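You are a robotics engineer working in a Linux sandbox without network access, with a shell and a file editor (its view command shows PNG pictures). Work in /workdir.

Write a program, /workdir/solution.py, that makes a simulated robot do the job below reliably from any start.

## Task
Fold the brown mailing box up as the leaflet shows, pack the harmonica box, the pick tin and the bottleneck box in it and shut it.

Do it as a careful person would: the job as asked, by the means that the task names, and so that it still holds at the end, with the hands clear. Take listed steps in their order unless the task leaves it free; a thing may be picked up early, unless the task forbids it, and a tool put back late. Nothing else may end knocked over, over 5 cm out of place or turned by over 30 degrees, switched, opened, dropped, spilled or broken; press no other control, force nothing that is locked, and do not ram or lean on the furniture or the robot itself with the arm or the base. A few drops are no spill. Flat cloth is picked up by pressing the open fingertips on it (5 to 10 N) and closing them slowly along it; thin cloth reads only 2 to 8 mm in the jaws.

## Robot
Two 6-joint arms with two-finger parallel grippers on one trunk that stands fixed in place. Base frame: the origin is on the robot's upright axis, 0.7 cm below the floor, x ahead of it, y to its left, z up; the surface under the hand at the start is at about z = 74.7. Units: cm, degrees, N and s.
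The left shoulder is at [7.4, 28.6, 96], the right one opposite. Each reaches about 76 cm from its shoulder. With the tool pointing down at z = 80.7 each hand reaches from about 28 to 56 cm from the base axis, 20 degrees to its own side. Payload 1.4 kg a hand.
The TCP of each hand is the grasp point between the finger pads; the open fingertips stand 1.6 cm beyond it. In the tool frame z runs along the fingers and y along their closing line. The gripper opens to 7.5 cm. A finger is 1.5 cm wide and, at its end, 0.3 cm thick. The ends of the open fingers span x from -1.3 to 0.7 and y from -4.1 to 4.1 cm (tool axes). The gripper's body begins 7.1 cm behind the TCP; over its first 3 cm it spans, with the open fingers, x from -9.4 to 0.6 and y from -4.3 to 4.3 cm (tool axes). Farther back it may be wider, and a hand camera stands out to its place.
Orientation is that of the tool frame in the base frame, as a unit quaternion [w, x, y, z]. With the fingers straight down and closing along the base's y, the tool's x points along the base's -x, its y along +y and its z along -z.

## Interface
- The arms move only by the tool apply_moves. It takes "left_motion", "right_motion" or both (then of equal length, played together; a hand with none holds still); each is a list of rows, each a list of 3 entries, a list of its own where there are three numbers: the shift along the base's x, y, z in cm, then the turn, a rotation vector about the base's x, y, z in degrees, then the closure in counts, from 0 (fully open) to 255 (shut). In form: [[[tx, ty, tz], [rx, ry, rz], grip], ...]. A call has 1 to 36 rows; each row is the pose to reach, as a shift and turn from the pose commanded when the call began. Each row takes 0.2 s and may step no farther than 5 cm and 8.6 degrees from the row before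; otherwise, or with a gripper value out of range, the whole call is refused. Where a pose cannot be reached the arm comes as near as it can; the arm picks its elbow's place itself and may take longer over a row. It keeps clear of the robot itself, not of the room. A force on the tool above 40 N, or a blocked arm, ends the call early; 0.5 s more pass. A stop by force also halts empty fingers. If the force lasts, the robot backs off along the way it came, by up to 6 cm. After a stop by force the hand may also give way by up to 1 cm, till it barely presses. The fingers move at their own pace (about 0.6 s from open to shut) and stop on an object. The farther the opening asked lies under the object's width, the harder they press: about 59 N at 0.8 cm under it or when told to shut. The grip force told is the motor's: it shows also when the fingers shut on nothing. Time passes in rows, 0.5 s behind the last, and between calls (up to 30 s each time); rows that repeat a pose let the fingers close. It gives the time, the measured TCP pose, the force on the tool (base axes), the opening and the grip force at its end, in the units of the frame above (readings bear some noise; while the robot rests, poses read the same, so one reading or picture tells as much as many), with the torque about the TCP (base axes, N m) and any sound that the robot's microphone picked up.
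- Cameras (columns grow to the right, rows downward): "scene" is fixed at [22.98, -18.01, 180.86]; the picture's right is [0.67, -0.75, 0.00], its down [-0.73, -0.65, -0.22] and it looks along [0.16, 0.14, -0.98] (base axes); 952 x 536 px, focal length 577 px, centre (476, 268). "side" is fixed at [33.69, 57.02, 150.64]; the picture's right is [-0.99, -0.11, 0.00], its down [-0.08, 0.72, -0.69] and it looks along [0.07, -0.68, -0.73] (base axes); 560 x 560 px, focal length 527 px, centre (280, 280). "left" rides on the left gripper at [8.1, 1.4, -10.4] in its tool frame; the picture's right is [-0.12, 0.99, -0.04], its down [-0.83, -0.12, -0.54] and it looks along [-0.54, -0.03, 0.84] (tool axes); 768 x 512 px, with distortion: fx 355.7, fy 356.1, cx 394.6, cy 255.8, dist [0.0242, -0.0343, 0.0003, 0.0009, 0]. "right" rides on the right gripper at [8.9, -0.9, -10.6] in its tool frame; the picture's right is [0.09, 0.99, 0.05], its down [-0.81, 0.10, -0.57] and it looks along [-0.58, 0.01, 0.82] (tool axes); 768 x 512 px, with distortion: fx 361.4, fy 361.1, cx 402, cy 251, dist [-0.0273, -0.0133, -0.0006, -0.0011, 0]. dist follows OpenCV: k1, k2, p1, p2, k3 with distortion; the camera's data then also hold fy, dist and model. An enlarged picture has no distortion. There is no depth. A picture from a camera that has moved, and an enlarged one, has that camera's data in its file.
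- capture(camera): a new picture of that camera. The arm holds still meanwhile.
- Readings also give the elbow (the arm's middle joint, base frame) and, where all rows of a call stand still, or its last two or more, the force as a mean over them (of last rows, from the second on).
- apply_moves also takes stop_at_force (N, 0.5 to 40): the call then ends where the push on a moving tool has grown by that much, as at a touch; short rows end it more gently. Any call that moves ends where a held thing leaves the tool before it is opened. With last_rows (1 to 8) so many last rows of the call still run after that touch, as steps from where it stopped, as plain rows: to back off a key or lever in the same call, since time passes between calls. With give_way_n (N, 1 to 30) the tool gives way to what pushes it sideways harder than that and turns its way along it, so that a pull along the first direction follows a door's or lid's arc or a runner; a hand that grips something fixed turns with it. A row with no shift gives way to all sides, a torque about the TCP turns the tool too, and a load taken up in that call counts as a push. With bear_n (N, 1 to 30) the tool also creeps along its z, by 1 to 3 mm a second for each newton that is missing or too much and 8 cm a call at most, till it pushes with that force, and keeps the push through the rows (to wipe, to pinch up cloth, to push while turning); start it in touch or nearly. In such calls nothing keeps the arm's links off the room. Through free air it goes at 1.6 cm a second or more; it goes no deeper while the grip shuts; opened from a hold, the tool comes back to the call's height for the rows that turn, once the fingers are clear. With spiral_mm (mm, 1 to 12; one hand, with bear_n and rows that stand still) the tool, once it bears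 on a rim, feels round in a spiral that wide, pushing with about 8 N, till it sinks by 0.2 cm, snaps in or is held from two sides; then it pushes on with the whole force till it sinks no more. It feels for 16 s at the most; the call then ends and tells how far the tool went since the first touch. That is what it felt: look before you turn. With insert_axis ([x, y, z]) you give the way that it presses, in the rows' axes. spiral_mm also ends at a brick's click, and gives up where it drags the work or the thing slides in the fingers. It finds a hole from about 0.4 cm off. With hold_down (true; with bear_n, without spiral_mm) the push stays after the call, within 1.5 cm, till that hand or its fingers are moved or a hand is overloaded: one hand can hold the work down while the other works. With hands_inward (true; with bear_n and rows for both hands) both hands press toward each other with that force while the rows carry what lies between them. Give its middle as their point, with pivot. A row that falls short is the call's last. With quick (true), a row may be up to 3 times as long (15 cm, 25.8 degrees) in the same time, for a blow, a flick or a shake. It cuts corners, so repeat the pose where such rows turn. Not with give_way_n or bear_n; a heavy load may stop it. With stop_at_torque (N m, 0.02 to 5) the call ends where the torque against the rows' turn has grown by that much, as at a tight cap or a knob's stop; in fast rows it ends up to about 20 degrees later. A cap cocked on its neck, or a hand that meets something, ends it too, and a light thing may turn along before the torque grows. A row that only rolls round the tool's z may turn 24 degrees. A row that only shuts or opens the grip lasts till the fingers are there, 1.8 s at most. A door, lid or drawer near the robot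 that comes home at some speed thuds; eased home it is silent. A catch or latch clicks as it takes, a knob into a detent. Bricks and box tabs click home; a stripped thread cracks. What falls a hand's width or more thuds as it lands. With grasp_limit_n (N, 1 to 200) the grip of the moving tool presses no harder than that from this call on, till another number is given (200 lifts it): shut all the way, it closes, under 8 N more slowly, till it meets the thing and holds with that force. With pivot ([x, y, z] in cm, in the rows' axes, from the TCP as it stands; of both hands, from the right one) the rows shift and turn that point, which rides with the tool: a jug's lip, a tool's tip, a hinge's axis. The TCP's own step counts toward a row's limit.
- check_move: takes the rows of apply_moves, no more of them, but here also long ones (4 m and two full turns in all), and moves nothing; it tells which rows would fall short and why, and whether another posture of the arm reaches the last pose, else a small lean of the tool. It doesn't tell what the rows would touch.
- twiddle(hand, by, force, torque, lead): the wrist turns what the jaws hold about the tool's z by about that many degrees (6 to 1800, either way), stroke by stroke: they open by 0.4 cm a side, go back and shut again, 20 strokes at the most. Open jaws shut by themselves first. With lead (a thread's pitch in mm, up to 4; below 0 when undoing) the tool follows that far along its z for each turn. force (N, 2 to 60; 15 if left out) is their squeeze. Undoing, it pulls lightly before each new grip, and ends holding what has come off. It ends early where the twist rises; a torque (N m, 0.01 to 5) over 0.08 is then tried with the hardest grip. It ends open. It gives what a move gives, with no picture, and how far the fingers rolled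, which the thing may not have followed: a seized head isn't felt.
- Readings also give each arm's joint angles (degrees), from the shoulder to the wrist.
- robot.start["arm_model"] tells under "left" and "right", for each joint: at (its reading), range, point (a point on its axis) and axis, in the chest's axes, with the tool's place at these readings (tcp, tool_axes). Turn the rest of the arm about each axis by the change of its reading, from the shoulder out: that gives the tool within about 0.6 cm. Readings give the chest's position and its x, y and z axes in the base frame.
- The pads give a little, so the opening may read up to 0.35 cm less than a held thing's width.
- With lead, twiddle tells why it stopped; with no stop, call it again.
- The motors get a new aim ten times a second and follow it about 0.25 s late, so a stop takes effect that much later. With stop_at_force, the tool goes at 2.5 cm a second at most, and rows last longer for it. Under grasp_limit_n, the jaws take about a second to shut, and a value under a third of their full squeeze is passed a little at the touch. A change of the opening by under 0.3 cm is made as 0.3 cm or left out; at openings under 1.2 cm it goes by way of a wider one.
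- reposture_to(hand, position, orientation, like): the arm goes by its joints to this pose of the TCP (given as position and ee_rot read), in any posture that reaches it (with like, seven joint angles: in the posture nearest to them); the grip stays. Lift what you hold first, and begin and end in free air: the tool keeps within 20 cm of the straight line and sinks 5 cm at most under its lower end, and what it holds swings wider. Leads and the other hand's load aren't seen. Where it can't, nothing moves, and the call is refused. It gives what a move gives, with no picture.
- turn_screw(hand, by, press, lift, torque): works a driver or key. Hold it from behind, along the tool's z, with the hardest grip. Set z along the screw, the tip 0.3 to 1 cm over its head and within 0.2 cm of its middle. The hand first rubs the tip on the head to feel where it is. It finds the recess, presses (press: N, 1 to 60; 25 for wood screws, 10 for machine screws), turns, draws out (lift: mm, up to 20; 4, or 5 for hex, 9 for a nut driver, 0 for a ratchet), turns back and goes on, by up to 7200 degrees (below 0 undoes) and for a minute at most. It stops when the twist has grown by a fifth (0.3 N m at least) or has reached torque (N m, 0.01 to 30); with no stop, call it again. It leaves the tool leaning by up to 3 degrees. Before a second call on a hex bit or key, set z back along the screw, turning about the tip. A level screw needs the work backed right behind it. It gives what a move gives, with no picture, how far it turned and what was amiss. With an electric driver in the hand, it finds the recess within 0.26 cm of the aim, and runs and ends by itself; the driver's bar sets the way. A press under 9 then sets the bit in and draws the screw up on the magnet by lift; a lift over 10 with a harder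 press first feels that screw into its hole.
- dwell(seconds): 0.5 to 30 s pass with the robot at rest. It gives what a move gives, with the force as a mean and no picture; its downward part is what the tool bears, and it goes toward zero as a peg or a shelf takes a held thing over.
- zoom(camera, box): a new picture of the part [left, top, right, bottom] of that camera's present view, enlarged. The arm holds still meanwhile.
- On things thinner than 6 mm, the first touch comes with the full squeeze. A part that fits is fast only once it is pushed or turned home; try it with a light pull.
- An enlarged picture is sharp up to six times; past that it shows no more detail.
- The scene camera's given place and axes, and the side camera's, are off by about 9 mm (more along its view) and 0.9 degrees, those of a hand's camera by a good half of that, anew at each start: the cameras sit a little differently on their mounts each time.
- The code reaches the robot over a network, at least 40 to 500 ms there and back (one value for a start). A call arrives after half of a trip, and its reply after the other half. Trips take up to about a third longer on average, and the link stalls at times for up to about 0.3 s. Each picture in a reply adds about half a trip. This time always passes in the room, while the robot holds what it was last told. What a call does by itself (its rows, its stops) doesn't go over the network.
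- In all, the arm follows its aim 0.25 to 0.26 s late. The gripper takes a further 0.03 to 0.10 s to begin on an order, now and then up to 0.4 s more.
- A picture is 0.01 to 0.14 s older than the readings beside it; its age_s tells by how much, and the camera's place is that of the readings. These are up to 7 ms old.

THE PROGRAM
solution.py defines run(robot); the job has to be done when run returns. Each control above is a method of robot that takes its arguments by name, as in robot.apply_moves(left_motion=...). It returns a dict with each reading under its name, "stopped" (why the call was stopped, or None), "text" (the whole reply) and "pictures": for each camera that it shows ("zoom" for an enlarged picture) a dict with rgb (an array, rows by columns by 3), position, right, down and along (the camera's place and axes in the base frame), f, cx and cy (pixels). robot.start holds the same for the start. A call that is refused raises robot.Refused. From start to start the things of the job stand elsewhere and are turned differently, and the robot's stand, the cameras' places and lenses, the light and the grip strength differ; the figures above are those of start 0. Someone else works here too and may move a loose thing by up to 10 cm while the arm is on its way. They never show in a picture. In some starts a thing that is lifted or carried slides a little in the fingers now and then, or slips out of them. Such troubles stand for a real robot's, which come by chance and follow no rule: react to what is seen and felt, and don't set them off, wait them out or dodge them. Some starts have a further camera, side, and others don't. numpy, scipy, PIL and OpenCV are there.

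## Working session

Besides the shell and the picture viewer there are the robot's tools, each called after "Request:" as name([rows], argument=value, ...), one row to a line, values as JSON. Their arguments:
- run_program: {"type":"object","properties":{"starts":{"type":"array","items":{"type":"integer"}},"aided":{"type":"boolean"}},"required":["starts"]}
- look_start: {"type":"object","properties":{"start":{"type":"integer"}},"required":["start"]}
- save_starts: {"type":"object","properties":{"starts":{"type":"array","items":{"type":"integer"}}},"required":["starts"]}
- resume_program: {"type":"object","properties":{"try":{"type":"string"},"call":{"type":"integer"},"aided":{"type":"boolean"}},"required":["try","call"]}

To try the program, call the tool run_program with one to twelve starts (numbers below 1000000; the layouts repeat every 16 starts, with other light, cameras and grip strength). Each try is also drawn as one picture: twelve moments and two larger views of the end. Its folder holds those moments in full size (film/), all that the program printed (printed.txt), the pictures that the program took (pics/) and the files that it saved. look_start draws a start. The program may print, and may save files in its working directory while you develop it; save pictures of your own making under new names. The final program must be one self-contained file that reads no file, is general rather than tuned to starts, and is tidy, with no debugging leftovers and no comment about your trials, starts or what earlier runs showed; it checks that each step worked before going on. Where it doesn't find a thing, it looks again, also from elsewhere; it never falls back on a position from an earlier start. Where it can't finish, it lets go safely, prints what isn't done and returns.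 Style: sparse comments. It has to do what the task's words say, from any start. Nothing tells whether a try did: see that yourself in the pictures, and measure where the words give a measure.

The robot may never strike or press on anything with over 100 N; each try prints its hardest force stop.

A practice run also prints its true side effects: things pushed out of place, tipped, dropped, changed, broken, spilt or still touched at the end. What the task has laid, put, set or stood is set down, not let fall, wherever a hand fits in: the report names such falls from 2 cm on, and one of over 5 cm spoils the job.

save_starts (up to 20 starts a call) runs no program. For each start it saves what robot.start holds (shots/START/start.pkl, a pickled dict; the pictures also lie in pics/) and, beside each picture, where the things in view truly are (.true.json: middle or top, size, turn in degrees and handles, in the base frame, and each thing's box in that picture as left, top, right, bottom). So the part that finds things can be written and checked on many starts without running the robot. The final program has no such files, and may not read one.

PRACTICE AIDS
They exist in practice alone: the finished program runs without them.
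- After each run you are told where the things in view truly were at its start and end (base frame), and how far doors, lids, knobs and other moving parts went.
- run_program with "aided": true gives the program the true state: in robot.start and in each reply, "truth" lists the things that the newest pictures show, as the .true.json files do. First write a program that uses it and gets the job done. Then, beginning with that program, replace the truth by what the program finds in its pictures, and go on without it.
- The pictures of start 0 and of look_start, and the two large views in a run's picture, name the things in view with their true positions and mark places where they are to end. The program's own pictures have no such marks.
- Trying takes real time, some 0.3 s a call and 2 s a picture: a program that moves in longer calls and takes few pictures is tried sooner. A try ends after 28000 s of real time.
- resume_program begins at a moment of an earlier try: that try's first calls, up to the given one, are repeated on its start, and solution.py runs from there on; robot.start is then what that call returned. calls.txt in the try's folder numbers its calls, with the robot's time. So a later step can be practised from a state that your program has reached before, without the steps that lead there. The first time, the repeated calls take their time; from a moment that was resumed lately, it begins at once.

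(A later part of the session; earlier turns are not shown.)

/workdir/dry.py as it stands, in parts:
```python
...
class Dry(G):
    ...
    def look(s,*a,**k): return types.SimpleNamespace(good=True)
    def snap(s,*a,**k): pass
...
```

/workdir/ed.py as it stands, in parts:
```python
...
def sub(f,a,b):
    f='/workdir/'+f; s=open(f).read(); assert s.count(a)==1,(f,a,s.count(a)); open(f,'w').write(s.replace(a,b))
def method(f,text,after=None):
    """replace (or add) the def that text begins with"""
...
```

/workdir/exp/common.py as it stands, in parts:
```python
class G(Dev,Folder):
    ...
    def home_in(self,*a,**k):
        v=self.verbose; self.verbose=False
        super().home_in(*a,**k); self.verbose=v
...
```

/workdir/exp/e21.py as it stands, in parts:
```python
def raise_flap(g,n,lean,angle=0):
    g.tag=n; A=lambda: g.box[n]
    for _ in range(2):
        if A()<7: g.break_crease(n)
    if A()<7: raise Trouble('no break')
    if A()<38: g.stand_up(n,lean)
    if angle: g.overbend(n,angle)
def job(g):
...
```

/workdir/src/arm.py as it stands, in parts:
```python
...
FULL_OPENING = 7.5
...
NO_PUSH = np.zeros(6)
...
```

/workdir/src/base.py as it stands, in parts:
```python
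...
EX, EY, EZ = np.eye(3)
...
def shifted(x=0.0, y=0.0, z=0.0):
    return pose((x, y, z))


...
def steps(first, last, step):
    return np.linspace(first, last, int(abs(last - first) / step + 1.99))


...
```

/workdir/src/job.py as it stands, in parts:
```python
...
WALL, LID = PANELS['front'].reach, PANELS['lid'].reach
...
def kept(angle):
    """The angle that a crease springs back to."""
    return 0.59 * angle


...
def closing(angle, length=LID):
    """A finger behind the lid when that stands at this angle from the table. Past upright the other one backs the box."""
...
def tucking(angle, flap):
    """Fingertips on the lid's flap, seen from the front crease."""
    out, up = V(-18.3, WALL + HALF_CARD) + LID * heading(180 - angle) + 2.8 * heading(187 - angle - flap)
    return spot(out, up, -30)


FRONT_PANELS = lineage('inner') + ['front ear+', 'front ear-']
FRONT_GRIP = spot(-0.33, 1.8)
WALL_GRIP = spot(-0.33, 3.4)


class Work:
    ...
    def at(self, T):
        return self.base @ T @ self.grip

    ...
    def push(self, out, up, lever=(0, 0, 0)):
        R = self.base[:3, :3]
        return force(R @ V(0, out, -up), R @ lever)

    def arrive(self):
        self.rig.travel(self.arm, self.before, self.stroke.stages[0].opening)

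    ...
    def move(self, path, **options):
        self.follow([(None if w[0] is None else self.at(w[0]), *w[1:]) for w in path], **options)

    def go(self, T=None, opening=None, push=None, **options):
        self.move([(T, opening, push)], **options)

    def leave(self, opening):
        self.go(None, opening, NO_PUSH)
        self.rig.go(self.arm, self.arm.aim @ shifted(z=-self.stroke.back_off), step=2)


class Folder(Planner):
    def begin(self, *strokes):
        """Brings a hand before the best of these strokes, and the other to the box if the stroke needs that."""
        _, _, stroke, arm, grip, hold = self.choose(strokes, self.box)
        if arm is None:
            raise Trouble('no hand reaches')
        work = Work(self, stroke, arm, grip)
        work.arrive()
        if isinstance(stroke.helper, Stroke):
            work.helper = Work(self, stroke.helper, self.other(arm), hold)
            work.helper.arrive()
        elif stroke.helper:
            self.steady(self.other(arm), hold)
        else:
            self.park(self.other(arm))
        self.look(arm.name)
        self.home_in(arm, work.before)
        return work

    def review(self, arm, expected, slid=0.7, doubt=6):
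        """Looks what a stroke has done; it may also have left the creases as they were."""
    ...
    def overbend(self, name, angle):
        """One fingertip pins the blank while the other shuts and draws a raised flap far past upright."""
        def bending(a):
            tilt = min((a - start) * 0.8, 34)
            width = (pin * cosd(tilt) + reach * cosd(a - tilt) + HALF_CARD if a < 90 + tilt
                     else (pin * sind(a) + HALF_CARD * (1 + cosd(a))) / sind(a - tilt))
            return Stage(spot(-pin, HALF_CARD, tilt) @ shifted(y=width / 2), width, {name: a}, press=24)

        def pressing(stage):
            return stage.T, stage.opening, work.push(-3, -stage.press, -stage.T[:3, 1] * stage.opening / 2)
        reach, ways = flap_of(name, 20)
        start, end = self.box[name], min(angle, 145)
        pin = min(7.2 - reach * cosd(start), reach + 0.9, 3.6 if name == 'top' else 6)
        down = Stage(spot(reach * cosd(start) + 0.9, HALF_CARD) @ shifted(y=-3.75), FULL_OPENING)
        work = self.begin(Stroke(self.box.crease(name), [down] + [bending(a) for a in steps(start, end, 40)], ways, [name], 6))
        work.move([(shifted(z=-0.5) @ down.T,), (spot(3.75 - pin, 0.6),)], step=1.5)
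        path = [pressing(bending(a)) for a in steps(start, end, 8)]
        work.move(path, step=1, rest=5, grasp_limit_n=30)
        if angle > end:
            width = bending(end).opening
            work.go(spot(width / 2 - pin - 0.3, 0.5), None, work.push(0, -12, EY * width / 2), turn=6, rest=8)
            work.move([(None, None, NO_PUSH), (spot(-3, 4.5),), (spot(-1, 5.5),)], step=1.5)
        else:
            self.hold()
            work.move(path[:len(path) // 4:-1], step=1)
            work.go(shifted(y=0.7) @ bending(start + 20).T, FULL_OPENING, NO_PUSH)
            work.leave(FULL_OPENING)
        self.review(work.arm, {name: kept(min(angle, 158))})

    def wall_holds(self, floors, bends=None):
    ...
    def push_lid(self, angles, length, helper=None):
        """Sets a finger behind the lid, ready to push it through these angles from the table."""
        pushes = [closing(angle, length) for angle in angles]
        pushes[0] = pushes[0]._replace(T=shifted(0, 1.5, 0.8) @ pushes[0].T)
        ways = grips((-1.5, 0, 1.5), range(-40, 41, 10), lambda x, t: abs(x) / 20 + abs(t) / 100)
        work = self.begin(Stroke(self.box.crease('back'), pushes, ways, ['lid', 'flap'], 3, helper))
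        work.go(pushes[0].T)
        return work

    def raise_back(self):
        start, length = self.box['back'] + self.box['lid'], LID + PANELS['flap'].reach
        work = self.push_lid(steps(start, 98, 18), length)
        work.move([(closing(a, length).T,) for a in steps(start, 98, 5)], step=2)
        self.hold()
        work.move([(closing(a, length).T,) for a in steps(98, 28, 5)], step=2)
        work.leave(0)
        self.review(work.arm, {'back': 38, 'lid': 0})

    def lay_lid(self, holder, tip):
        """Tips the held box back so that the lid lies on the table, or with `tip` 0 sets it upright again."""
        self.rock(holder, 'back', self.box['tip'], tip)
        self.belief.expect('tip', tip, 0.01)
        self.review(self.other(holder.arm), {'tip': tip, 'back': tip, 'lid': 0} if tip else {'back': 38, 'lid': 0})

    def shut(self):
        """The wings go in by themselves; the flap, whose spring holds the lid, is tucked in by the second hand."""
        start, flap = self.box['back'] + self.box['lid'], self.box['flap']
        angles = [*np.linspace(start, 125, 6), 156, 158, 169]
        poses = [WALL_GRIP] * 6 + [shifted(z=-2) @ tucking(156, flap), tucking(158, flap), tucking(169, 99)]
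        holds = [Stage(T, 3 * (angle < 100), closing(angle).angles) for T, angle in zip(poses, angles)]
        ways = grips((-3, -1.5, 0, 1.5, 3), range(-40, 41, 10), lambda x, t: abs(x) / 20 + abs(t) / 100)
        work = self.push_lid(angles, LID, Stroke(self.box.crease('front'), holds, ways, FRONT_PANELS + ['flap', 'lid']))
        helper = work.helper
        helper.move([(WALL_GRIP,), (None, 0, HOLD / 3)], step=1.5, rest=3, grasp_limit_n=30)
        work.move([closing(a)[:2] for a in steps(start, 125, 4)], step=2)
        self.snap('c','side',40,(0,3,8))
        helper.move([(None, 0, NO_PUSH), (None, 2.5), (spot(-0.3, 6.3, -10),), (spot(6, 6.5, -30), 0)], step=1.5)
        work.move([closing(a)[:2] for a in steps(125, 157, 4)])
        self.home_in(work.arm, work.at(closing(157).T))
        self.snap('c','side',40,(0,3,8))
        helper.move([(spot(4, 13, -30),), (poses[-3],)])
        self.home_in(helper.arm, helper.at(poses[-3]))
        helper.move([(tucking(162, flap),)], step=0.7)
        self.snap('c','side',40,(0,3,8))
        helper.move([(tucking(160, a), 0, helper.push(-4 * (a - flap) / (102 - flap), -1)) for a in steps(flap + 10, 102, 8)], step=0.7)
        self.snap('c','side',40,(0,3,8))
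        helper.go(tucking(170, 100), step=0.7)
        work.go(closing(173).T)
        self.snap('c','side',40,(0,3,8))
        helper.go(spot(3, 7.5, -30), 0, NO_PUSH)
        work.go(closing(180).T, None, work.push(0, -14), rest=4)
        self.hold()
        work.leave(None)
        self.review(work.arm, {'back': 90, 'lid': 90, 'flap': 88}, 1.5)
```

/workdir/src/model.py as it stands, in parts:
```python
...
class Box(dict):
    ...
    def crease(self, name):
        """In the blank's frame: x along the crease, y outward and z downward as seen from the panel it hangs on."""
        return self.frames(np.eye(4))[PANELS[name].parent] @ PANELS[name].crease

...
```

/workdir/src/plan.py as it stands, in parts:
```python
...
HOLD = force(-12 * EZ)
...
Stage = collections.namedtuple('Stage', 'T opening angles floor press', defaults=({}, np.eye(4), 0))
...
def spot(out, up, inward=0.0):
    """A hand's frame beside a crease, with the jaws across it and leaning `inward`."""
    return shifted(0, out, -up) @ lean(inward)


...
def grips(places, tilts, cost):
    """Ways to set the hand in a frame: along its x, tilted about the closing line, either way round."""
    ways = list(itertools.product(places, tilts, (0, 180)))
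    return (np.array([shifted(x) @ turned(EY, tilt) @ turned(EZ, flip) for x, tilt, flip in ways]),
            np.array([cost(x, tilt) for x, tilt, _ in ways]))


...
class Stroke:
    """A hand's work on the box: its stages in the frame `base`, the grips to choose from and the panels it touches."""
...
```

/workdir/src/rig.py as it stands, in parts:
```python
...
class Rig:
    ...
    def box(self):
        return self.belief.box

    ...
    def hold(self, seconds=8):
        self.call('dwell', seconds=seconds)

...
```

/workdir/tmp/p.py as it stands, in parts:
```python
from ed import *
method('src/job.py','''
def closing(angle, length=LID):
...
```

```bash
cd /workdir && cat src/view.py src/belief.py src/devrig.py exp/common.py exp/e21.py mk.py dry.py
```

```text
# ---------------------------------------------------------------- pictures

class View:
    """A picture with its camera. `shift` (turn in degrees about `pivot`, then cm) corrects the camera's place."""

    def __init__(self, pic):
        self.rgb = np.asarray(pic['rgb'])
        self.h, self.w = self.rgb.shape[:2]
        u, _, vt = np.linalg.svd(np.column_stack([pic['right'], pic['down'], pic['along']]))
        self.R0, self.p0 = u @ vt, V(*pic['position'])
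        self.f = V(pic['f'], pic.get('fy') or pic['f'])
        self.c = V(pic['cx'], pic['cy']) - 0.5
        self.dist = np.zeros(5) if pic.get('dist') is None else V(*pic['dist'])
        self.pivot = self.p0
        self.free = np.ones((self.h, self.w), np.uint8)
        self.place(np.zeros(6))
        log = np.log(cv2.GaussianBlur(self.rgb.astype(np.float32), (0, 0), 0.7) + 12)
        self.tones = log @ np.float32([[1 / 3, 1.4, 0.5], [1 / 3, -1.4, 0.5], [1 / 3, 0, -1.0]])

    def place(self, shift):
        self.shift = shift
        turn = from_rotvec(shift[:3])
        self.R, self.p = turn @ self.R0, self.pivot + turn @ (self.p0 - self.pivot) + shift[3:]

    def project(self, P):
        d = (np.asarray(P, float) - self.p) @ self.R
        z = np.maximum(d[..., 2], 0.05)
        x, y = d[..., 0] / z, d[..., 1] / z
        k1, k2, p1, p2, k3 = self.dist
        r = np.minimum(x * x + y * y, 1.1 * ((self.c / self.f) ** 2).sum())
        s = 1 + r * (k1 + r * (k2 + r * k3))
        xc, yc = np.clip(x, -2, 2), np.clip(y, -2, 2)
        return self.c + self.f * np.stack([x * s + 2 * p1 * xc * yc + p2 * (r + 2 * xc * xc),
                                           y * s + 2 * p2 * xc * yc + p1 * (r + 2 * yc * yc)], -1)

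    def rays(self, uv):
        xy = cv2.undistortPoints(((np.reshape(uv, (-1, 1, 2)) - self.c) / self.f), np.eye(3), self.dist)[:, 0]
        d = np.column_stack([xy, np.ones(len(xy))]) @ self.R.T
        return d / np.linalg.norm(d, axis=1)[:, None]

    def on_level(self, uv, z):
        d = self.rays(uv)
        return self.p + d * ((z - self.p[2]) / d[:, 2:])

    def sample(self, image, uv):
        uv = uv.astype(np.float32)
        return cv2.remap(image, uv[..., 0], uv[..., 1], cv2.INTER_LINEAR, borderMode=cv2.BORDER_REPLICATE)

    def hide(self, points, margin=0.0):
        depth = (points - self.p) @ self.R[:, 2]
        if depth.max() > 1.5:
            hull = cv2.convexHull(np.clip(self.project(points[depth > 1]), -5000, 5000).astype(np.int32))
            cv2.fillConvexPoly(self.free, hull, 0)
            cv2.polylines(self.free, [hull], True, 0, int(min(2 * margin * self.f[0] / depth.max() + 3, 400)))

    def shows(self, uv):
        u, v = np.rint(np.clip(uv[..., 0], 0, self.w - 1)).astype(int), np.rint(np.clip(uv[..., 1], 0, self.h - 1)).astype(int)
        return (u > 2) & (u < self.w - 3) & (v > 2) & (v < self.h - 3) & (self.free[v, u] > 0)


class EdgeLines:
    """For each border sample of the box in a view: the picture's edges near it, and how it moves with the unknowns."""

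    def __init__(self, view, box, basis, width):
        k, P, along, out, face = box.edges(view.p)
        uv = view.project(P)
        D = np.stack([view.project(P + 0.01 * e) - uv for e in np.eye(3)], -1) / 0.01
        t = np.einsum('nij,nj->ni', D, along)
        scale = view.f[0] / np.maximum((P - view.p) @ view.R[:, 2], 1)
        keep = view.shows(uv) & (np.linalg.norm(t, axis=1) > 0.2 * scale) & ((P - view.p) @ view.R[:, 2] > 2)
        k, P, out, face, uv, D, t, scale = (a[keep] for a in (k, P, out, face, uv, D, t, scale))
        self.k, self.uv = k, uv
        self.weight = np.minimum(np.linalg.norm(t, axis=1) / scale, 1) * np.where(EDGE_CREASE[k] > 0, 0.4, 1.0)
        t = t / np.linalg.norm(t, axis=1)[:, None]
        n = t[:, ::-1] * [1, -1]
        n = n * np.where(np.einsum('ni,nij,nj->n', n, D, out) < 0, -1, 1)[:, None]
        self.n = n
        g = np.einsum('ni,nij->nj', n, D)
        self.J = np.hstack([np.einsum('nj,njk->nk', g, box.jacobian(k, P)),
                            -np.radians(np.cross(P - view.pivot - view.shift[3:], g)), -g]) @ basis
        self.sigma = np.hypot(0.6, scale * np.where(EDGE_CREASE[k] > 0, 0.09, 0.04))
        self.spread = np.linalg.norm(self.J, axis=1) * width
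        self.at, self.strength = np.zeros((len(k), 6)), np.zeros((len(k), 6))
        if not len(k):
            return
        reach = int(np.clip(np.max(2.5 * self.spread + 3 * self.sigma), 8, 90))
        steps = np.arange(-reach - 3, reach + 4)
        grid = uv[:, None] + steps[None, :, None] * n[:, None]
        side = (np.clip(0.12 * scale, 1, 2.5)[:, None] * t)[:, None]
        profile = sum(view.sample(view.tones, grid + j * side) for j in range(-2, 3)) / 5
        step = (profile[:, 4:] + profile[:, 3:-1] - profile[:, 1:-3] - profile[:, :-4]) / 2
        size = np.linalg.norm(step, axis=2)
        cut_shows = (EDGE_CREASE[k] == 0) & (-2 * HALF_CARD * (g * face).sum(1) > 1.0)
        size[cut_shows[:, None] & (step[:, :, 0] > 0)] *= 0.15
        a, b, c = size[:, :-2], size[:, 1:-1], size[:, 2:]
        peak = (b >= a) & (b > c) & view.shows(grid[:, 3:-3])
        floor = 0.03 + 2 * np.percentile(size, 35, axis=1)[:, None]
        strength = np.where(peak, b ** 3 / (b ** 3 + floor ** 3), 0)
        at = steps[3:-3] + np.clip(0.5 * (a - c) / np.minimum(a - 2 * b + c, -1e-6), -0.5, 0.5)
        rank = strength * np.exp(-0.5 * (at / (2 * self.spread + 4 * self.sigma)[:, None]) ** 2)
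        best = np.argsort(-rank, 1)[:, :6]
        self.at, self.strength = np.take_along_axis(at, best, 1), np.take_along_axis(strength, best, 1)


CLUTTER = 0.12


def settle(lines, x, x0, blurs):
    """Robust least squares on edge candidates, from blurred to sharp; unknowns are in units of their doubt."""
    J, at, strength, sigma, weight = lines.J, lines.at, lines.strength, lines.sigma, lines.weight
    for blur in blurs:
        s = np.hypot(sigma, blur)
        r = at - (J @ x)[:, None]
        like = strength * np.exp(-0.5 * (r / s[:, None]) ** 2)
        share = like / (like.sum(1) + CLUTTER)[:, None] * (0.35 * weight / s ** 2)[:, None]
        H = (J * share.sum(1)[:, None]).T @ J + np.eye(len(x))
        x = x + np.linalg.solve(H, J.T @ (share * r).sum(1) - (x - x0))
    like = (strength * np.exp(-0.5 * ((at - (J @ x)[:, None]) / s[:, None]) ** 2)).max(1)
    return x, H, like, 0.35 * weight @ np.log(1 + like / CLUTTER) - 0.5 * (x - x0) @ (x - x0)


class Fit:
    """Fits the box and the camera's shift to a view's edges; they are `mean` + `basis` @ x, with x of spread 1."""

    def __init__(self, view, mean, basis, start=None, tries=12):
        rng = np.random.default_rng(0)
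        self.x = np.zeros(basis.shape[1]) if start is None else start
        stages = [(1.0, tries), (0.5, tries // 2), (0.2, tries // 4), (0.05, 1), (0.0, 1)]
        for width, starts in stages[0 if start is None else 2:]:
            self.put(view, mean + basis @ self.x)
            lines = EdgeLines(view, self.box, basis, width)
            blurs = [lines.spread * b for b in (0.7, 0.5, 0.35, 0.35, 0.25, 0.18, 0.12, 0.08, 0.05, 0.05)]
            runs = [settle(lines, rng.normal(size=len(self.x)) * width * 0.8 * (j > 1), -self.x,
                           blurs[(0, 5, 2)[min(j, 2)]:]) for j in range(max(starts, 1))]
            step, self.H, like, self.score = max(runs, key=lambda r: r[3])
            self.x = self.x + step
        self.put(view, mean + basis @ self.x)
        cut, panel = lines.weight * (EDGE_CREASE[lines.k] == 0), EDGE_PANEL[lines.k]
        self.support = float(cut @ like / (cut.sum() + 1e-6))
        self.seen = dict(zip(NAMES, np.bincount(panel, cut, len(NAMES))))
        self.found = dict(zip(NAMES, np.bincount(panel, cut * like, len(NAMES))))

    def put(self, view, values):
        self.box = Box(zip(KEYS, values))
        view.place(values[len(KEYS):])


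class Belief:
    """A Kalman estimate of the box, of both arms' errors and of where the cameras truly sit."""

    def __init__(self):
        mount, stand = np.r_[[0.4] * 3, [0.4] * 3], np.r_[[1.0] * 3, [0.9] * 3]
        parts = {'box': (0, np.full(len(KEYS), 0.1)), 'left arm': (ARM_ERROR, ARM_DOUBT), 'right arm': (ARM_ERROR, ARM_DOUBT),
                 'left': (0, mount), 'right': (0, mount), 'scene': (0, stand), 'side': (0, stand)}
        ends = np.cumsum([len(doubt) for _, doubt in parts.values()])
        self.part = {name: slice(end - len(parts[name][1]), end) for name, end in zip(parts, ends)}
        self.x = np.concatenate([mean + 0 * doubt for mean, doubt in parts.values()])
        self.C = np.diag(np.concatenate([doubt for _, doubt in parts.values()]) ** 2)

    @property
    def box(self):
        return Box(zip(KEYS, self.x))

    def doubt(self, key):
        return np.sqrt(self.C.diagonal()[KEYS.index(key)])

    def expect(self, key, value, doubt):
        i = KEYS.index(key)
        self.C[i, :] = self.C[:, i] = 0
        self.x[i], self.C[i, i] = value, doubt ** 2

    def loosen(self, keys, doubt):
        for i in map(KEYS.index, keys):
            self.C[i, i] += doubt ** 2

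    def measure(self, A, values, noise):
        gain = self.C @ A.T @ np.linalg.inv(A @ self.C @ A.T + noise ** 2 * np.eye(len(A)))
        self.x += gain @ (values - A @ self.x)
        self.C -= gain @ A @ self.C

    def tie(self, key, other):
        rows = np.eye(len(self.x))
        self.measure(rows[[KEYS.index(key)]] - rows[KEYS.index(other)], 0, 0.05)

    def prior(self, view):
        """Mean and basis of the box and the view's shift, and how the whole estimate follows them."""
        M = np.vstack([np.eye(len(self.x))[self.part['box']], view.terms])
        cov = M @ self.C @ M.T
        cov[-6:, -6:] += view.scatter
        basis = np.linalg.cholesky(cov + 1e-8 * np.eye(len(cov)))
        return M @ self.x, basis, np.linalg.solve(basis, M @ self.C).T

    def absorb(self, view, guesses=(), least=0.35):
        """Takes in a view of the box; `guesses` are other states to start the search from."""
        mean, basis, follow = self.prior(view)
        fits = [Fit(view, mean, basis)]
        for guess in guesses:
            rows = [KEYS.index(k) for k in guess]
            start = np.linalg.lstsq(basis[rows], V(*guess.values()) - mean[rows], rcond=None)[0]
            fits.append(Fit(view, mean, basis, start))
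        fit = max(fits, key=lambda f: f.score)
        fit.good = fit.support > least and sum(fit.found.values()) > 15
        if fit.good:
            self.x += follow @ fit.x
            self.C -= follow @ (np.eye(len(mean)) - np.linalg.inv(fit.H)) @ follow.T
        view.place((mean + basis @ fit.x * fit.good)[len(KEYS):])
        return fit


import pickle, time, base64, zlib
np.set_printoptions(suppress=True, precision=2, linewidth=220)
TR={'left side':'side-','right side':'side+','left front ear':'front ear-','right front ear':'front ear+','left back ear':'back ear-','right back ear':'back ear+','front wall':'front','wall top':'top','inner wall':'inner','back wall':'back','lid':'lid','left lid wing':'wing-','right lid wing':'wing+','lid flap':'flap'}
AB={'side-':'S-','side+':'S+','front ear-':'FE-','front ear+':'FE+','back ear-':'BE-','back ear+':'BE+','front':'F','top':'T','inner':'I','back':'B','lid':'L','wing-':'W-','wing+':'W+','flap':'FL'}
def truebox(T):
    b=T['base']; B=Box(x=b['centre'][0],y=b['centre'][1],z=(b['centre'][2]+sum(b['foot_top_z']))/3-0.15,yaw=b['yaw'])
    for k,v in TR.items():
        if k in T: B[v]=T[k]['now']
    if b['tilt']>6 and B['back']>6:
        t=B['tip']=b['tilt']; B['x'],B['y'],_=B.at(0,-9.15*(1-cosd(t)),0); B['z']-=9.15*sind(t)
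    return B
def draw(view,box,col=(0,255,0),im=None,r=20):
    if im is None: im=view.rgb[:,:,::-1].copy()
    k,P,*_=box.edges(view.p); UV=view.project(P)
    for kk,uv,ok in zip(k,UV,view.shows(UV)):
        if ok: cv2.circle(im,(int(uv[0]*16),int(uv[1]*16)),r,col if not EDGE_CREASE[kk] else (255,128,0),-1,cv2.LINE_AA,4)
    return im
SAVED=SYNC=None
class Dev:
    verbose=False
    def __init__(self, robot):
        self.truth={}; self.n=0; self.shots=[]; self.t=0; self.tag=''; self.fresh=set()
        if SAVED is None:
            super().__init__(robot)
        else:
            d=pickle.loads(zlib.decompress(base64.b64decode(SAVED)))
            def make(cls,v):
                o=cls.__new__(cls); o.__dict__.update(v); return o
            self.robot=robot; self.belief=make(Belief,d.pop('belief'))
            b=self.belief
            if b.part['box'].stop<len(KEYS):
                b.part=Belief().part; b.x=np.insert(b.x,4,0); b.C=np.insert(np.insert(b.C,4,0,0),4,0,1); b.C[4,4]=1e-4
            self.left,self.right=self.arms=[make(Arm,a) for a in d.pop('arms')]
            self.fixed={k:make(View,v) for k,v in d.pop('fixed').items()}
            self.__dict__.update(d)
            for a in self.arms:
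                if a.holding:
                    b,gr,h=a.holding; a.holding=Work(self,Stroke(b,[Stage(np.eye(4),1)],(gr[None],[0]),[],5.5),a,gr); a.holding.held=h
                a.__dict__.setdefault('astray',True); a.error=self.belief.x[self.belief.part[a.name+' arm']]
        if SYNC:
            self.n=SYNC[0]
            for a in self.arms:
                a.read(robot.start)
                if a.side in SYNC[1]: a.sent,a.wanted,a.wanted_opening,a.push=[np.array(v) for v in SYNC[1][a.side]]; a.wanted_opening=float(a.wanted_opening)
        self.note(robot.start)
    def mark(self,name):
        self.call('dwell',seconds=0.5)
        d={k:v for k,v in self.__dict__.items() if k not in('robot','left','right','shots','last_view','reply')}
        d['belief']=self.belief.__dict__; d['arms']=[{**a.__dict__,'holding':a.holding and (a.holding.stroke.base,a.holding.grip,a.holding.held)} for a in self.arms]
        d['fixed']={k:{a:b for a,b in v.__dict__.items() if a not in('rgb','tones','free')} for k,v in self.fixed.items()}
        open('mark_%s.txt'%name,'w').write(base64.b64encode(zlib.compress(pickle.dumps(d))).decode())
        self.log('MARK',name,self.n)
    def log(self,*a):
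        with open('log.txt','a') as f: print(*a,file=f)
    def note(self,r):
        self.t=r.get('t',self.t); self.reply=r; self.fresh=set()
        for t in r.get('truth') or []:
            k=t['name'].replace('brown mailing box','').strip() or 'base'; self.truth[k]=t; self.fresh.add(TR.get(k,k))
    def call(self,control,**kw):
        self.n+=1
        r=super().call(control,**kw); self.note(r)
        if control not in('zoom','capture','check_move'):
            extra=[l for l in r['text'].split('\n') if not re.match(r'(None|stops so|t:|left_|right_|chest|left joints|right joints)',l)]
            if extra: self.log('   !! [%d]'%self.n,re.sub(r'\(the readings.*|out of reach, app.*?can:','',' / '.join(extra)))
        return r
    def play(self,arm,rows,options,*a):
        ok=super().play(arm,rows,options,*a); r=self.reply
        with open('moves.pkl','ab') as f: pickle.dump(dict(n=self.n,ok=ok,side=arm.side,sent=arm.sent,rows=rows,read=arm.reading,F=r[arm.name+'_contact_force'],Fm=arm.force,M=r[arm.name+'_moment'],tag=self.tag,w=arm.opening),f)
        if self.verbose: self.state('')
        return ok
    def keep(self,view,cam,box=None):
        name='v%04d'%self.n
        cv2.imwrite(name+'.jpg',view.rgb[:,:,::-1] if box is None else draw(view,box),[1,85])
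        self.shots.append(dict(n=self.n,cam=cam,tag=self.tag))
        pickle.dump(self.shots,open('shots.pkl','wb'))
    def look(self,camera,*a,**kw):
        before=(self.belief.x.copy(),self.belief.C.astype(np.float64))
        fit=super().look(camera,*a,**kw)
        v=self.last_view
        self.keep(v,camera,self.box)
        d={a:b for a,b in v.__dict__.items() if a not in('rgb','tones','free')}
        pickle.dump(dict(view=d,rgb=cv2.imencode('.jpg',v.rgb,[1,97,cv2.IMWRITE_JPEG_SAMPLING_FACTOR,0x111111])[1],free=cv2.imencode('.png',v.free)[1],before=before,truth=self.truth,fresh=self.fresh,a=a,kw=kw,cam=camera,tag=self.tag),open('f%04d.pkl'%self.n,'wb'))
        if fit.support<0.5 or not fit.good: self.log('   [%d] %s %.2f%s'%(self.n,camera,fit.support,'' if fit.good else ' BAD'))
        return fit
    def snap(self,tag=None,cam='scene',size=36,at=(0,0,3)):
        if tag is not None: self.tag=tag
        v=self.view(cam,*((self.box.at(*at),size) if cam in('scene','side') else ()))
        self.keep(v,cam); self.state('snap')
    def state(self,note=''):
        b=self.box; s=''
        if 'base' in self.truth:
            T=truebox(self.truth); tl=self.truth['base']['tilt']
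            s='box %.1f %.1f %.0f%s (%+.1f %+.1f %+.1f %+.0f) '%(T['x'],T['y'],T['yaw'],' TILT%d'%tl if tl else '',b['x']-T['x'],b['y']-T['y'],b['z']-T['z'],wrap(b['yaw']-T['yaw']))
            s+=' '.join('%s=%.0f%s%s'%(AB[k],T[k],'' if k in self.fresh else '?','(%.0f)'%b[k] if abs(b[k]-T[k])>3 and note[1:5]==' sup' else '') for k in AB if (abs(T[k])>0.6 or abs(b[k])>3) and (note or abs(T[k]-self.__dict__.get('was',T)[k])>0.5)); self.was=dict(T)
        else:
            s='est %.1f %.1f %.2f %.0f '%(b['x'],b['y'],b['z'],b['yaw'])+' '.join('%s=%.0f'%(AB[k],b[k]) for k in AB if abs(b[k])>2)
        f=lambda v,d:'['+' '.join('%.*f'%(d,x) for x in v)+']'
        self.log('[%d] %s %s:'%(self.n,self.tag,note),s,*['| %s%s F%s w%.1f'%(a.name[0].upper(),f((inv(b.T)@a.pose)[:3,3],1),f(a.force@b.T[:3,:3],0),a.opening) for a in self.arms if norm(a.tip-b.at(0,7,0))<30 and not (a.push==HOLD).all()])
    def adopt(self,keys=None,doubt=1.0):
        T=truebox(self.truth)
        for k in keys or [k for k in NAMES[1:] if k in self.fresh]: self.belief.expect(k,T[k],doubt)
class G(Dev,Folder):
    def clear_of_things(self,balls): return 9+0*balls[0][...,0,0]
    def choose(self,strokes,box):
        t=time.time(); r=super().choose(strokes,box)
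        if box!=self.box: return r
        (r.score<0.6 or getattr(self,'explain',0)>1) and self.log('  choose %s %.2f'%(self.tag,r.score),r.arm and '%s %s x%.0f t%.0f'%(r.stroke.held[0],r.arm.name,r.grip[0,3],atand(r.grip[0,2],r.grip[2,2])),'' if r.hold is None else (r.hold[:2,3],r.hold[:3,2]))
        if r.score<=0 and getattr(self,'explain',0):
            for st in strokes: why(self,st,box)
        return r
    def review(self,*a,**k):
        v=self.verbose; self.verbose=False
        super().review(*a,**k); self.verbose=v; self.state('R sup')
        T=truebox(self.truth); b=self.box
        bad=[k for k in KEYS if (k in self.fresh or k in STATE) and abs(wrap(T[k]-b[k]))>(1 if k in 'xyz' else 5)]
        if bad: self.log('  ADOPT',bad); self.adopt(bad,0.3)
    def regain(self,arm):
        if arm.astray:
            m=between(arm.sent,arm.reading); t=self.t; super().regain(arm)
    def travel(self,*a,**k):
        v=self.verbose; self.verbose=False
        super().travel(*a,**k); self.verbose=v
    def home_in(self,*a,**k):
        v=self.verbose; self.verbose=False
        super().home_in(*a,**k); self.verbose=v
def rework(g,arm,name):
    base=g.box.crease(name)
    st=Stroke(base,[Stage(spot(0,2),1)],grips(np.arange(-7,7.1,0.5),range(-40,41,5),lambda x,t:0),[name])
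    A=inv(g.box.T@base)@arm.aim
    return Work(g,st,arm,min(st.grips,key=lambda G:norm(between(G,A)[:3])+abs(G[0,3]-A[0,3])))
def boot(g):
    T=truebox(g.truth); L,R=g.arms
    for k,d in (('x',.05),('y',.05),('z',.05),('yaw',.5)): g.belief.expect(k,T[k],d)
    b=g.box; c=b.at(0,3,0)
    for a in (R,L):
        g.park(g.other(a))
        head=unit((c-V(6,30*a.side,0))*[1,1,0])
        for i,(t,yaw,h) in enumerate(((0.3,0,12),(0.3,60,9),(0.7,-50,6))):
            P=pose(c+EZ*h,frame(head*t-EZ,rot(EZ,yaw)@-head))
            while Posture(a.side,P).margin()<6: P=pose(-head)@P
            g.travel(a,P,7.5 if i==0 else 0); g.tag='cal'
            if i<2: g.sight_fingers(a) or g.log('no fingers')
            g.look(a.name)
    for cam in g.fixed: g.look(cam,centre=c,size=56)
    g.mark('boot')
def run(robot):
    g=G(robot)
    if STAGE is None: boot(g)
    try: job(g)
    except Exception as e:
        import traceback; g.log("TROUBLE",repr(e),traceback.format_exc().split("\n")[-5:-2])
def why(g,st,box=None):
    box=box or g.box
    for arm in [a for a in g.arms if not a.holding and st.only in (None,a)]:
        P=box.T@st.poses; E=arm.ease(P)
        R=np.array([room(hand_at(arm,st.poses[:,i],s.opening),box.but(s.angles),s.floor,st.held) for i,s in enumerate(st.stages[:1]+st.stages)]).T+0.5
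        i=np.argmax(np.minimum(E,R).min(1))
        g.log('  why',arm.name,'x%.0f t%.0f'%(st.grips[i][0,3],atand(st.grips[i][0,2],st.grips[i][2,2])),'ease',E[i].round(1),'room',R[i].round(1),'q',Posture(arm.side,P[i,np.argmin(E[i])]).q.round())
        if st.helper:
            _,H,s,c=g.holds(g.other(arm),st,box); H=H[:,-1]; G=gap(g.bulk(g.other(arm),box.T@H),g.bulk(arm,P[i]))
            for j in np.argsort(-s)[:3]: g.log('     hold',H[j][:3,3],H[j][:3,2],'s %.2f gap %.1f'%(s[j],G[j]))
def raise_flap(g,n,lean,angle=0):
    g.tag=n; A=lambda: g.box[n]
    for _ in range(2):
        if A()<7: g.break_crease(n)
    if A()<7: raise Trouble('no break')
    if A()<38: g.stand_up(n,lean)
    if angle: g.overbend(n,angle)
def job(g):
    H=lambda: g.left.holding or g.right.holding
    home=lambda: pose((39,6,g.box['z']),rot(EZ,178))
    order=[None,'boot','sides','ears','rocked','rolled','back','tipped','wings','upright','shut']; at=order.index(STAGE)
    def due(name): return at<order.index(name)<=order.index(UNTIL)
    if due('sides'):
      raise_flap(g,'side+',110); g.tag='carry'; g.carry(g.box.but(dict(x=39,y=6,yaw=178)))
      raise_flap(g,'side+',125,145); raise_flap(g,'side-',125,145); g.mark('sides')
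    if due('ears'):
      for n,a in (('front ear+',130),('front ear-',130),('back ear+',150),('back ear-',150)): g.tag=n; g.fold_ear(n,a)
      g.mark('ears')
    if due('rocked'): g.tag='rock'; g.lift_front(); g.mark('rocked')
    if due('rolled'): g.verbose=True; g.tag='roll'; g.roll_front(); g.verbose=False; g.mark('rolled')
    if due('back'): g.tag='rock'; g.lift_back(g.take_for_lid()); g.tag='back'; g.raise_back(); g.verbose=False; g.mark('back')
    if due('tipped'): g.tag='tip'; g.lay_lid(H(),48); g.carry(g.box.but(dict(x=40,y=6,yaw=182))); g.mark('tipped')
    if due('wings'):
      raise_flap(g,'flap',106); raise_flap(g,'wing-',125,172); raise_flap(g,'wing+',125,172); g.mark('wings')
    if due('upright'): g.tag='untip'; g.lay_lid(H(),0); g.release(H(),{}); g.mark('upright')
    if due('shut'): g.verbose=True; g.tag='shut'; g.shut(); g.call('dwell',seconds=30); g.snap('c','side',30,(0,3,5)); g.mark('shut')
import sys,glob,os,re,py_compile
args=sys.argv[1:]; mark=None
if '-m' in args:
    i=args.index('-m'); mark=args[i+1]; del args[i:i+2]
parts=['base','model','arm','view','belief','rig']+[p for p in ('plan','find','job') if os.path.exists(f'/workdir/src/{p}.py')]+['devrig']
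s=''.join(open(f'/workdir/src/{p}.py').read() for p in parts)
if mark:
    run,name,*call=mark.split(':'); d=glob.glob(f'/workdir/runs/{run}*')[0]
    s+='SAVED=%r\nSTAGE=%r\n'%(open(f'{d}/mark_{name}.txt').read(),name)
    if call:
        import pickle
        f=open(d+'/moves.pkl','rb'); last={}
        try:
            while True:
                m=pickle.load(f)
                if m['n']<=int(call[0]): last[m['side']]=[m['sent'].tolist(),m['rows'][-1][0].tolist(),float(m['rows'][-1][1]),m['rows'][-1][2].tolist()]
        except EOFError: pass
        s+='SYNC=%r\n'%((int(call[0]),last),)
    print(d,re.search(r'MARK %s (\d+)'%name,open(d+'/log.txt').read()).group(0))
else: s+='STAGE=None\n'
for a in args: s+=open(a).read() if os.path.exists(a) else a+'\n'
open('/workdir/solution.py','w').write(s); py_compile.compile('/workdir/solution.py',doraise=True)
"""Kinematic dry run of solution.py's job() on a layout: no pictures, strokes do what is expected."""
import sys,os,pickle,json,glob,types
os.makedirs('/workdir/tmp/dry',exist_ok=True); os.chdir('/workdir/tmp/dry')
exec(compile(open('/workdir/solution.py').read(),'/workdir/solution.py','exec'))
class Fake:
    Refused=Exception
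    def __init__(s,k):
        s.start=pickle.load(open(f'/workdir/shots/{k}/start.pkl','rb'))
        s.start['truth']=[t for f in glob.glob(f'/workdir/shots/{k}/**/*.true.json',recursive=True) for t in json.load(open(f))['things']]
class Dry(G):
    rows=0; explain=2
    def log(s,*a): print(*a)
    def call(s,*a,**k): return {'text':'','stopped':None}
    def play(s,arm,rows,options):
        prev=arm.sent
        for T,_,push in rows:
            P=Posture(arm.side,T).pushing(push); d=between(prev@pose(-TIP),P@pose(-TIP)); prev=P; Dry.rows+=1
            if norm(d[3:])>5 or norm(d[:3])>8.6: print('  LONG ROW',s.tag,d)
            if arm.ease(P)<-0.3: print('  TIGHT',s.tag,'%.2f'%arm.ease(P),Posture(arm.side,P).q.round()); break
        arm.wanted,arm.wanted_opening,arm.push=rows[-1]; arm.reading=arm.wanted; arm.sent=Posture(arm.side,arm.wanted).pushing(arm.push); arm.opening=max(arm.wanted_opening,0.3); Dry.rows+=4
        return True
    def look(s,*a,**k): return types.SimpleNamespace(good=True)
    def snap(s,*a,**k): pass
    def state(s,*a): pass
    def mark(s,name): print('MARK',name,'t=%.0f'%(Dry.rows*.2))
    def sight_fingers(s,a): return True
    def seat_tabs(s,w): w.go(spot(-0.33,1.7),1,NO_PUSH); return True
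    def adopt(s,*a,**k): pass
    def review(s,arm,expected,*a,**k):
        for n,v in expected.items(): s.belief.expect(n,v,1)
for k in sys.argv[1:]:
    print('==',k); g=Dry(Fake(int(k)))
    if STAGE is None: boot(g)
    try: job(g)
    except Trouble as e: print('TROUBLE',g.tag,e)
```

```bash
cd /workdir && cat ed.py && cat > tmp/e.py <<'EOF'
from ed import *
J='src/job.py'
sub(J,"tilt = min((a - start) * 0.8, 34)","tilt = min((a - start) * 0.8, 34, (187 - a) * 0.8)")
sub(J,"start, end = self.box[name], min(angle, 145)","start = self.box[name]")
sub(J,"[bending(a) for a in steps(start, end, 40)]","[bending(a) for a in steps(start, angle, 40)]")
sub(J,"for a in steps(start, end, 8)]","for a in steps(start, angle, 8)]")
sub(J,"""        if angle > end:
            width = bending(end).opening
            work.go(spot(width / 2 - pin - 0.3, 0.5), None, work.push(0, -12, EY * width / 2), turn=6, rest=8)
            work.move([(None, None, NO_PUSH), (spot(-3, 4.5),), (spot(-1, 5.5),)], step=1.5)
        else:
            self.hold()
            work.move(path[:len(path) // 4:-1], step=1)
            work.go(shifted(y=0.7) @ bending(start + 20).T, FULL_OPENING, NO_PUSH)
            work.leave(FULL_OPENING)
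        self.review(work.arm, {name: kept(min(angle, 158))})
""","""        self.hold()
        work.move(path[:len(path) // 4:-1], step=1)
        work.go(shifted(y=0.7) @ bending(start + 20).T, FULL_OPENING, NO_PUSH)
        work.leave(FULL_OPENING)
        self.review(work.arm, {name: kept(angle)})
""")
sub(J,"""        work = self.begin(Stroke(self.box.crease('back'), pushes, ways, ['lid', 'flap'], 3, helper))
        work.go(pushes[0].T)
        return work
""","""        return self.begin(Stroke(self.box.crease('back'), pushes, ways, ['lid', 'flap'], 3, helper))
""")
sub(J,"""        work.move([(closing(a, length).T,) for a in steps(start, 98, 5)], step=2)
""","""        work.move([(work.stroke.stages[0].T,)] + [(closing(a, length).T,) for a in steps(start, 98, 5)], step=2)
""")
sub(J,"else {'back': 38, 'lid': 0})","else {'back': 22, 'lid': 0})")
sub(J,"""            work.helper.arrive()
""","""            work.helper.arrive()
            self.look(work.helper.arm.name)
""")
sub(J,"WALL_GRIP = spot(-0.33, 3.4)\n","WALL_GRIP = spot(-0.33, 3.4)\nWALL_STOP = spot(0.2, 3.8, -40) @ shifted(y=-1.2)\n")
method(J,'''    def shut(self):
        """The wings go in by themselves; the flap, whose spring holds the lid, is tucked in by the second hand."""
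        start, flap = self.box['back'] + self.box['lid'], self.box['flap']
        angles = [*np.linspace(start, 115, 5), 148, 156, 158, 169]
        poses = [WALL_GRIP] * 5 + [WALL_STOP, shifted(z=-2) @ tucking(156, flap), tucking(158, flap), tucking(169, 99)]
        holds = [Stage(T, 2.6 * (angle < 150), closing(angle).angles) for T, angle in zip(poses, angles)]
        ways = grips((-3, -1.5, 0, 1.5, 3), range(-40, 41, 10), lambda x, t: abs(x) / 20 + abs(t) / 100)
        work = self.push_lid(angles, LID, Stroke(self.box.crease('front'), holds, ways, FRONT_PANELS + ['flap', 'lid']))
        helper = work.helper
        helper.move([(WALL_GRIP,), (None, 0, HOLD / 3)], step=1.5, rest=3, grasp_limit_n=30)
        work.move([(work.stroke.stages[0].T,)] + [closing(a)[:2] for a in steps(start, 115, 4)], step=2)
        self.snap('c','side',40,(0,3,8))
        helper.move([(None, 0, NO_PUSH), (shifted(y=-0.7) @ WALL_GRIP, 2.4), (WALL_STOP,)])
        work.move([closing(a)[:2] for a in steps(115, 150, 4)])
        self.snap('c','side',40,(0,3,8))
        helper.move([(WALL_STOP @ shifted(z=-2.5),), (spot(6, 6.5, -30), 0)], step=1.5)
        work.move([closing(a)[:2] for a in steps(150, 157, 4)])
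        self.home_in(work.arm, work.at(closing(157).T))
        self.snap('c','side',40,(0,3,8))
        helper.move([(spot(4, 13, -30),), (poses[-3],)])
        self.home_in(helper.arm, helper.at(poses[-3]))
        helper.move([(tucking(162, flap),)], step=0.7)
        self.snap('c','side',40,(0,3,8))
        helper.move([(tucking(160, a), 0, helper.push(-4 * (a - flap) / (102 - flap), -1)) for a in steps(flap + 10, 102, 8)], step=0.7)
        self.snap('c','side',40,(0,3,8))
        helper.go(tucking(170, 100), step=0.7)
        work.go(closing(173).T)
        self.snap('c','side',40,(0,3,8))
        helper.go(spot(3, 7.5, -30), 0, NO_PUSH)
        work.go(closing(180).T, None, work.push(0, -14), rest=4)
        self.hold()
        work.leave(None)
        self.review(work.arm, {'back': 90, 'lid': 90, 'flap': 88}, 1.5)
''')
sub('exp/e21.py',"raise_flap(g,'wing-',125,172); raise_flap(g,'wing+',125,172)","raise_flap(g,'wing-',125,160); raise_flap(g,'wing+',125,160)")
EOF
./py tmp/e.py && python3 mk.py -m 077:tipped exp/common.py "UNTIL='shut'" exp/e21.py && ./py dry.py 7
```

```text
import re
def sub(f,a,b):
    f='/workdir/'+f; s=open(f).read(); assert s.count(a)==1,(f,a,s.count(a)); open(f,'w').write(s.replace(a,b))
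def method(f,text,after=None):
    """replace (or add) the def that text begins with"""
    f='/workdir/'+f; s=open(f).read(); text=text.strip('\n')+'\n'
    ind,name=re.match(r'( *)((?:def|class) \w+)\b',text).groups()
    def span(name):
        m=re.search(r'^%s%s\b'%(ind,name),s,re.M)
        if not m: return None
        e=re.compile(r'\n+(?= {0,%d}\S)|\n*\Z'%len(ind)).search(s,m.end())
        return m.start(),e.start()+1
    sp=span(name)
    if sp: s=s[:sp[0]]+text+s[sp[1]:]
    else:
        k=span('(?:def|class) '+after)[1] if after else len(s)
        s=s[:k]+('\n' if ind else '\n\n')+text+s[k:]
    open(f,'w').write(s)
def drop(f,name,ind='    '):
    f='/workdir/'+f; s=open(f).read()
    m=re.search(r'\n+%s(def|class) %s\b'%(ind,name),s); e=re.compile(r'\n+(?= {0,%d}\S)|\n*\Z'%len(ind)).search(s,m.end())
    open(f,'w').write(s[:m.start()]+s[e.start():])
/workdir/runs/077_start7 MARK tipped 311
== 7
  choose flap 0.80 flap right x4 t0 
  choose flap 1.00 flap right x0 t0 
  choose wing- 0.91 wing- right x2 t0 
  choose wing- 1.00 wing- right x0 t0 
  choose wing- 0.80 wing- right x2 t0 
  choose wing+ 0.43 wing+ right x0 t0 
  choose wing+ 0.94 wing+ right x4 t0 
  choose wing+ 0.88 wing+ right x4 t-10 
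MARK wings t=125
MARK upright t=131
  choose shut 1.00 lid right x0 t0 (array([0., 0.]), array([0., 0., 1.]))
MARK shut t=171
```

Request:
resume_program(try="077_start7", call=311, aided=true)

```text
start 7: the program ran to its end; ended at 1007 s after 165 calls; force stops 0; side effects: none; picture: runs/079_start7/film.png
truly, at the start (base frame, cm): brown mailing box middle [36.7, 19.4, 73.7], turned 170.0 degrees; harmonica box middle [66.9, 11.5, 75.8], turned 157.0 degrees; brown mailing box inside top [36.7, 19.2, 73.9], turned 170.0 degrees; pick tin middle [66.4, 4.9, 75.6], turned 166.0 degrees; bottleneck box middle [61.2, -2.2, 76.0], turned 83.0 degrees; teal band t-shirt middle [32.4, -41.2, 76.7], its own corners (two of the hem, then the upper outer ends) [[24.5, -41.4, 73.7], [31.7, -40.8, 73.7], [37.0, -51.3, 73.7], [27.2, -33.4, 73.7]], the middle of its top edge [40.7, -43.8, 74.1], 20% lying open; brown mailing box right side middle [25.6, 21.2, 73.7], turned to 0.0 degrees (shut 90.0, open 0.0); brown mailing box front wall middle [38.7, 30.9, 73.7], turned to -0.0 degrees (shut 90.0, open 0.0); brown mailing box right front ear middle [27.6, 32.8, 73.7], turned to -0.0 degrees (shut 90.0, open 0.0); brown mailing box wall top middle [39.1, 33.8, 73.7], turned to -0.0 degrees (shut 90.0, open 0.0); brown mailing box inner wall middle [39.6, 36.6, 73.7], turned to 0.0 degrees (shut 90.0, open 0.0); brown mailing box back wall middle [34.7, 7.8, 73.7], turned to -0.0 degrees (shut 90.0, open 0.0); brown mailing box right back ear middle [23.7, 9.7, 73.7], turned to 0.0 degrees (shut 90.0, open 0.0); brown mailing box left side middle [47.8, 17.5, 73.7], turned to 0.0 degrees (shut 90.0, open 0.0); brown mailing box left front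 ear middle [49.7, 29.1, 73.7], turned to -0.0 degrees (shut 90.0, open 0.0); brown mailing box left back ear middle [45.8, 6.0, 73.7], turned to 0.0 degrees (shut 90.0, open 0.0)
truly, at the end (base frame, cm): brown mailing box middle [39.5, 5.1, 73.7], turned -178.0 degrees; harmonica box middle [67.0, 11.4, 75.8], turned 158.0 degrees; brown mailing box inside top [39.6, 4.9, 73.9], turned -178.0 degrees; pick tin middle [66.6, 4.8, 75.6], turned 167.0 degrees; bottleneck box middle [61.5, -2.4, 76.0], turned 84.0 degrees; brown mailing box back wall middle [39.8, -4.2, 76.3], turned to 87.7 degrees (shut 90.0, open 0.0); brown mailing box wall top middle [39.3, 13.9, 78.9], turned to 79.5 degrees (shut 90.0, open 0.0); brown mailing box right back ear middle [34.0, -3.9, 76.3], turned to 89.6 degrees (shut 90.0, open 0.0); brown mailing box left back ear middle [45.6, -3.6, 76.3], turned to 89.7 degrees (shut 90.0, open 0.0); brown mailing box front wall middle [39.3, 14.3, 76.3], turned to 89.6 degrees (shut 90.0, open 0.0); brown mailing box inner wall middle [39.3, 13.6, 76.4], turned to 99.7 degrees (shut 90.0, open 0.0); brown mailing box lid middle [39.6, 4.4, 78.5], turned to 94.5 degrees (shut 90.0, open 0.0); brown mailing box lid flap middle [39.3, 13.1, 76.1], turned to 85.2 degrees (shut 90.0, open 0.0); brown mailing box right front ear middle [33.6, 13.8, 76.3], turned to 89.6 degrees (shut 90.0, open 0.0); brown mailing box left lid wing middle [47.6, 4.9, 76.5], turned to 95.3 degrees (shut 90.0, open 0.0); brown mailing box right lid wing middle [31.3, 4.4, 76.5], turned to 89.0 degrees (shut 90.0, open 0.0)
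truly, parts that move: brown mailing box right side turns from 90 (shut) to 0 (open) degrees: 0 at the start, 0 to 89.8 on the way, 89.1 at the end; brown mailing box front wall turns from 90 (shut) to 0 (open) degrees: -0 at the start, -0 to 89.7 on the way, 89.6 at the end; brown mailing box right front ear turns from 90 (shut) to 0 (open) degrees: -0 at the start, -0 to 89.6 on the way, 89.6 at the end; brown mailing box wall top turns from 90 (shut) to 0 (open) degrees: -0 at the start, -0 to 79.9 on the way, 79.5 at the end; brown mailing box inner wall turns from 90 (shut) to 0 (open) degrees: 0 at the start, 0 to 100.6 on the way, 99.7 at the end; brown mailing box back wall turns from 90 (shut) to 0 (open) degrees: -0 at the start, -0 to 90.5 on the way, 87.7 at the end; brown mailing box right back ear turns from 90 (shut) to 0 (open) degrees: 0 at the start, 0 to 90 on the way, 89.6 at the end; brown mailing box left side turns from 90 (shut) to 0 (open) degrees: 0 at the start, 0 to 88.7 on the way, 88.7 at the end
```

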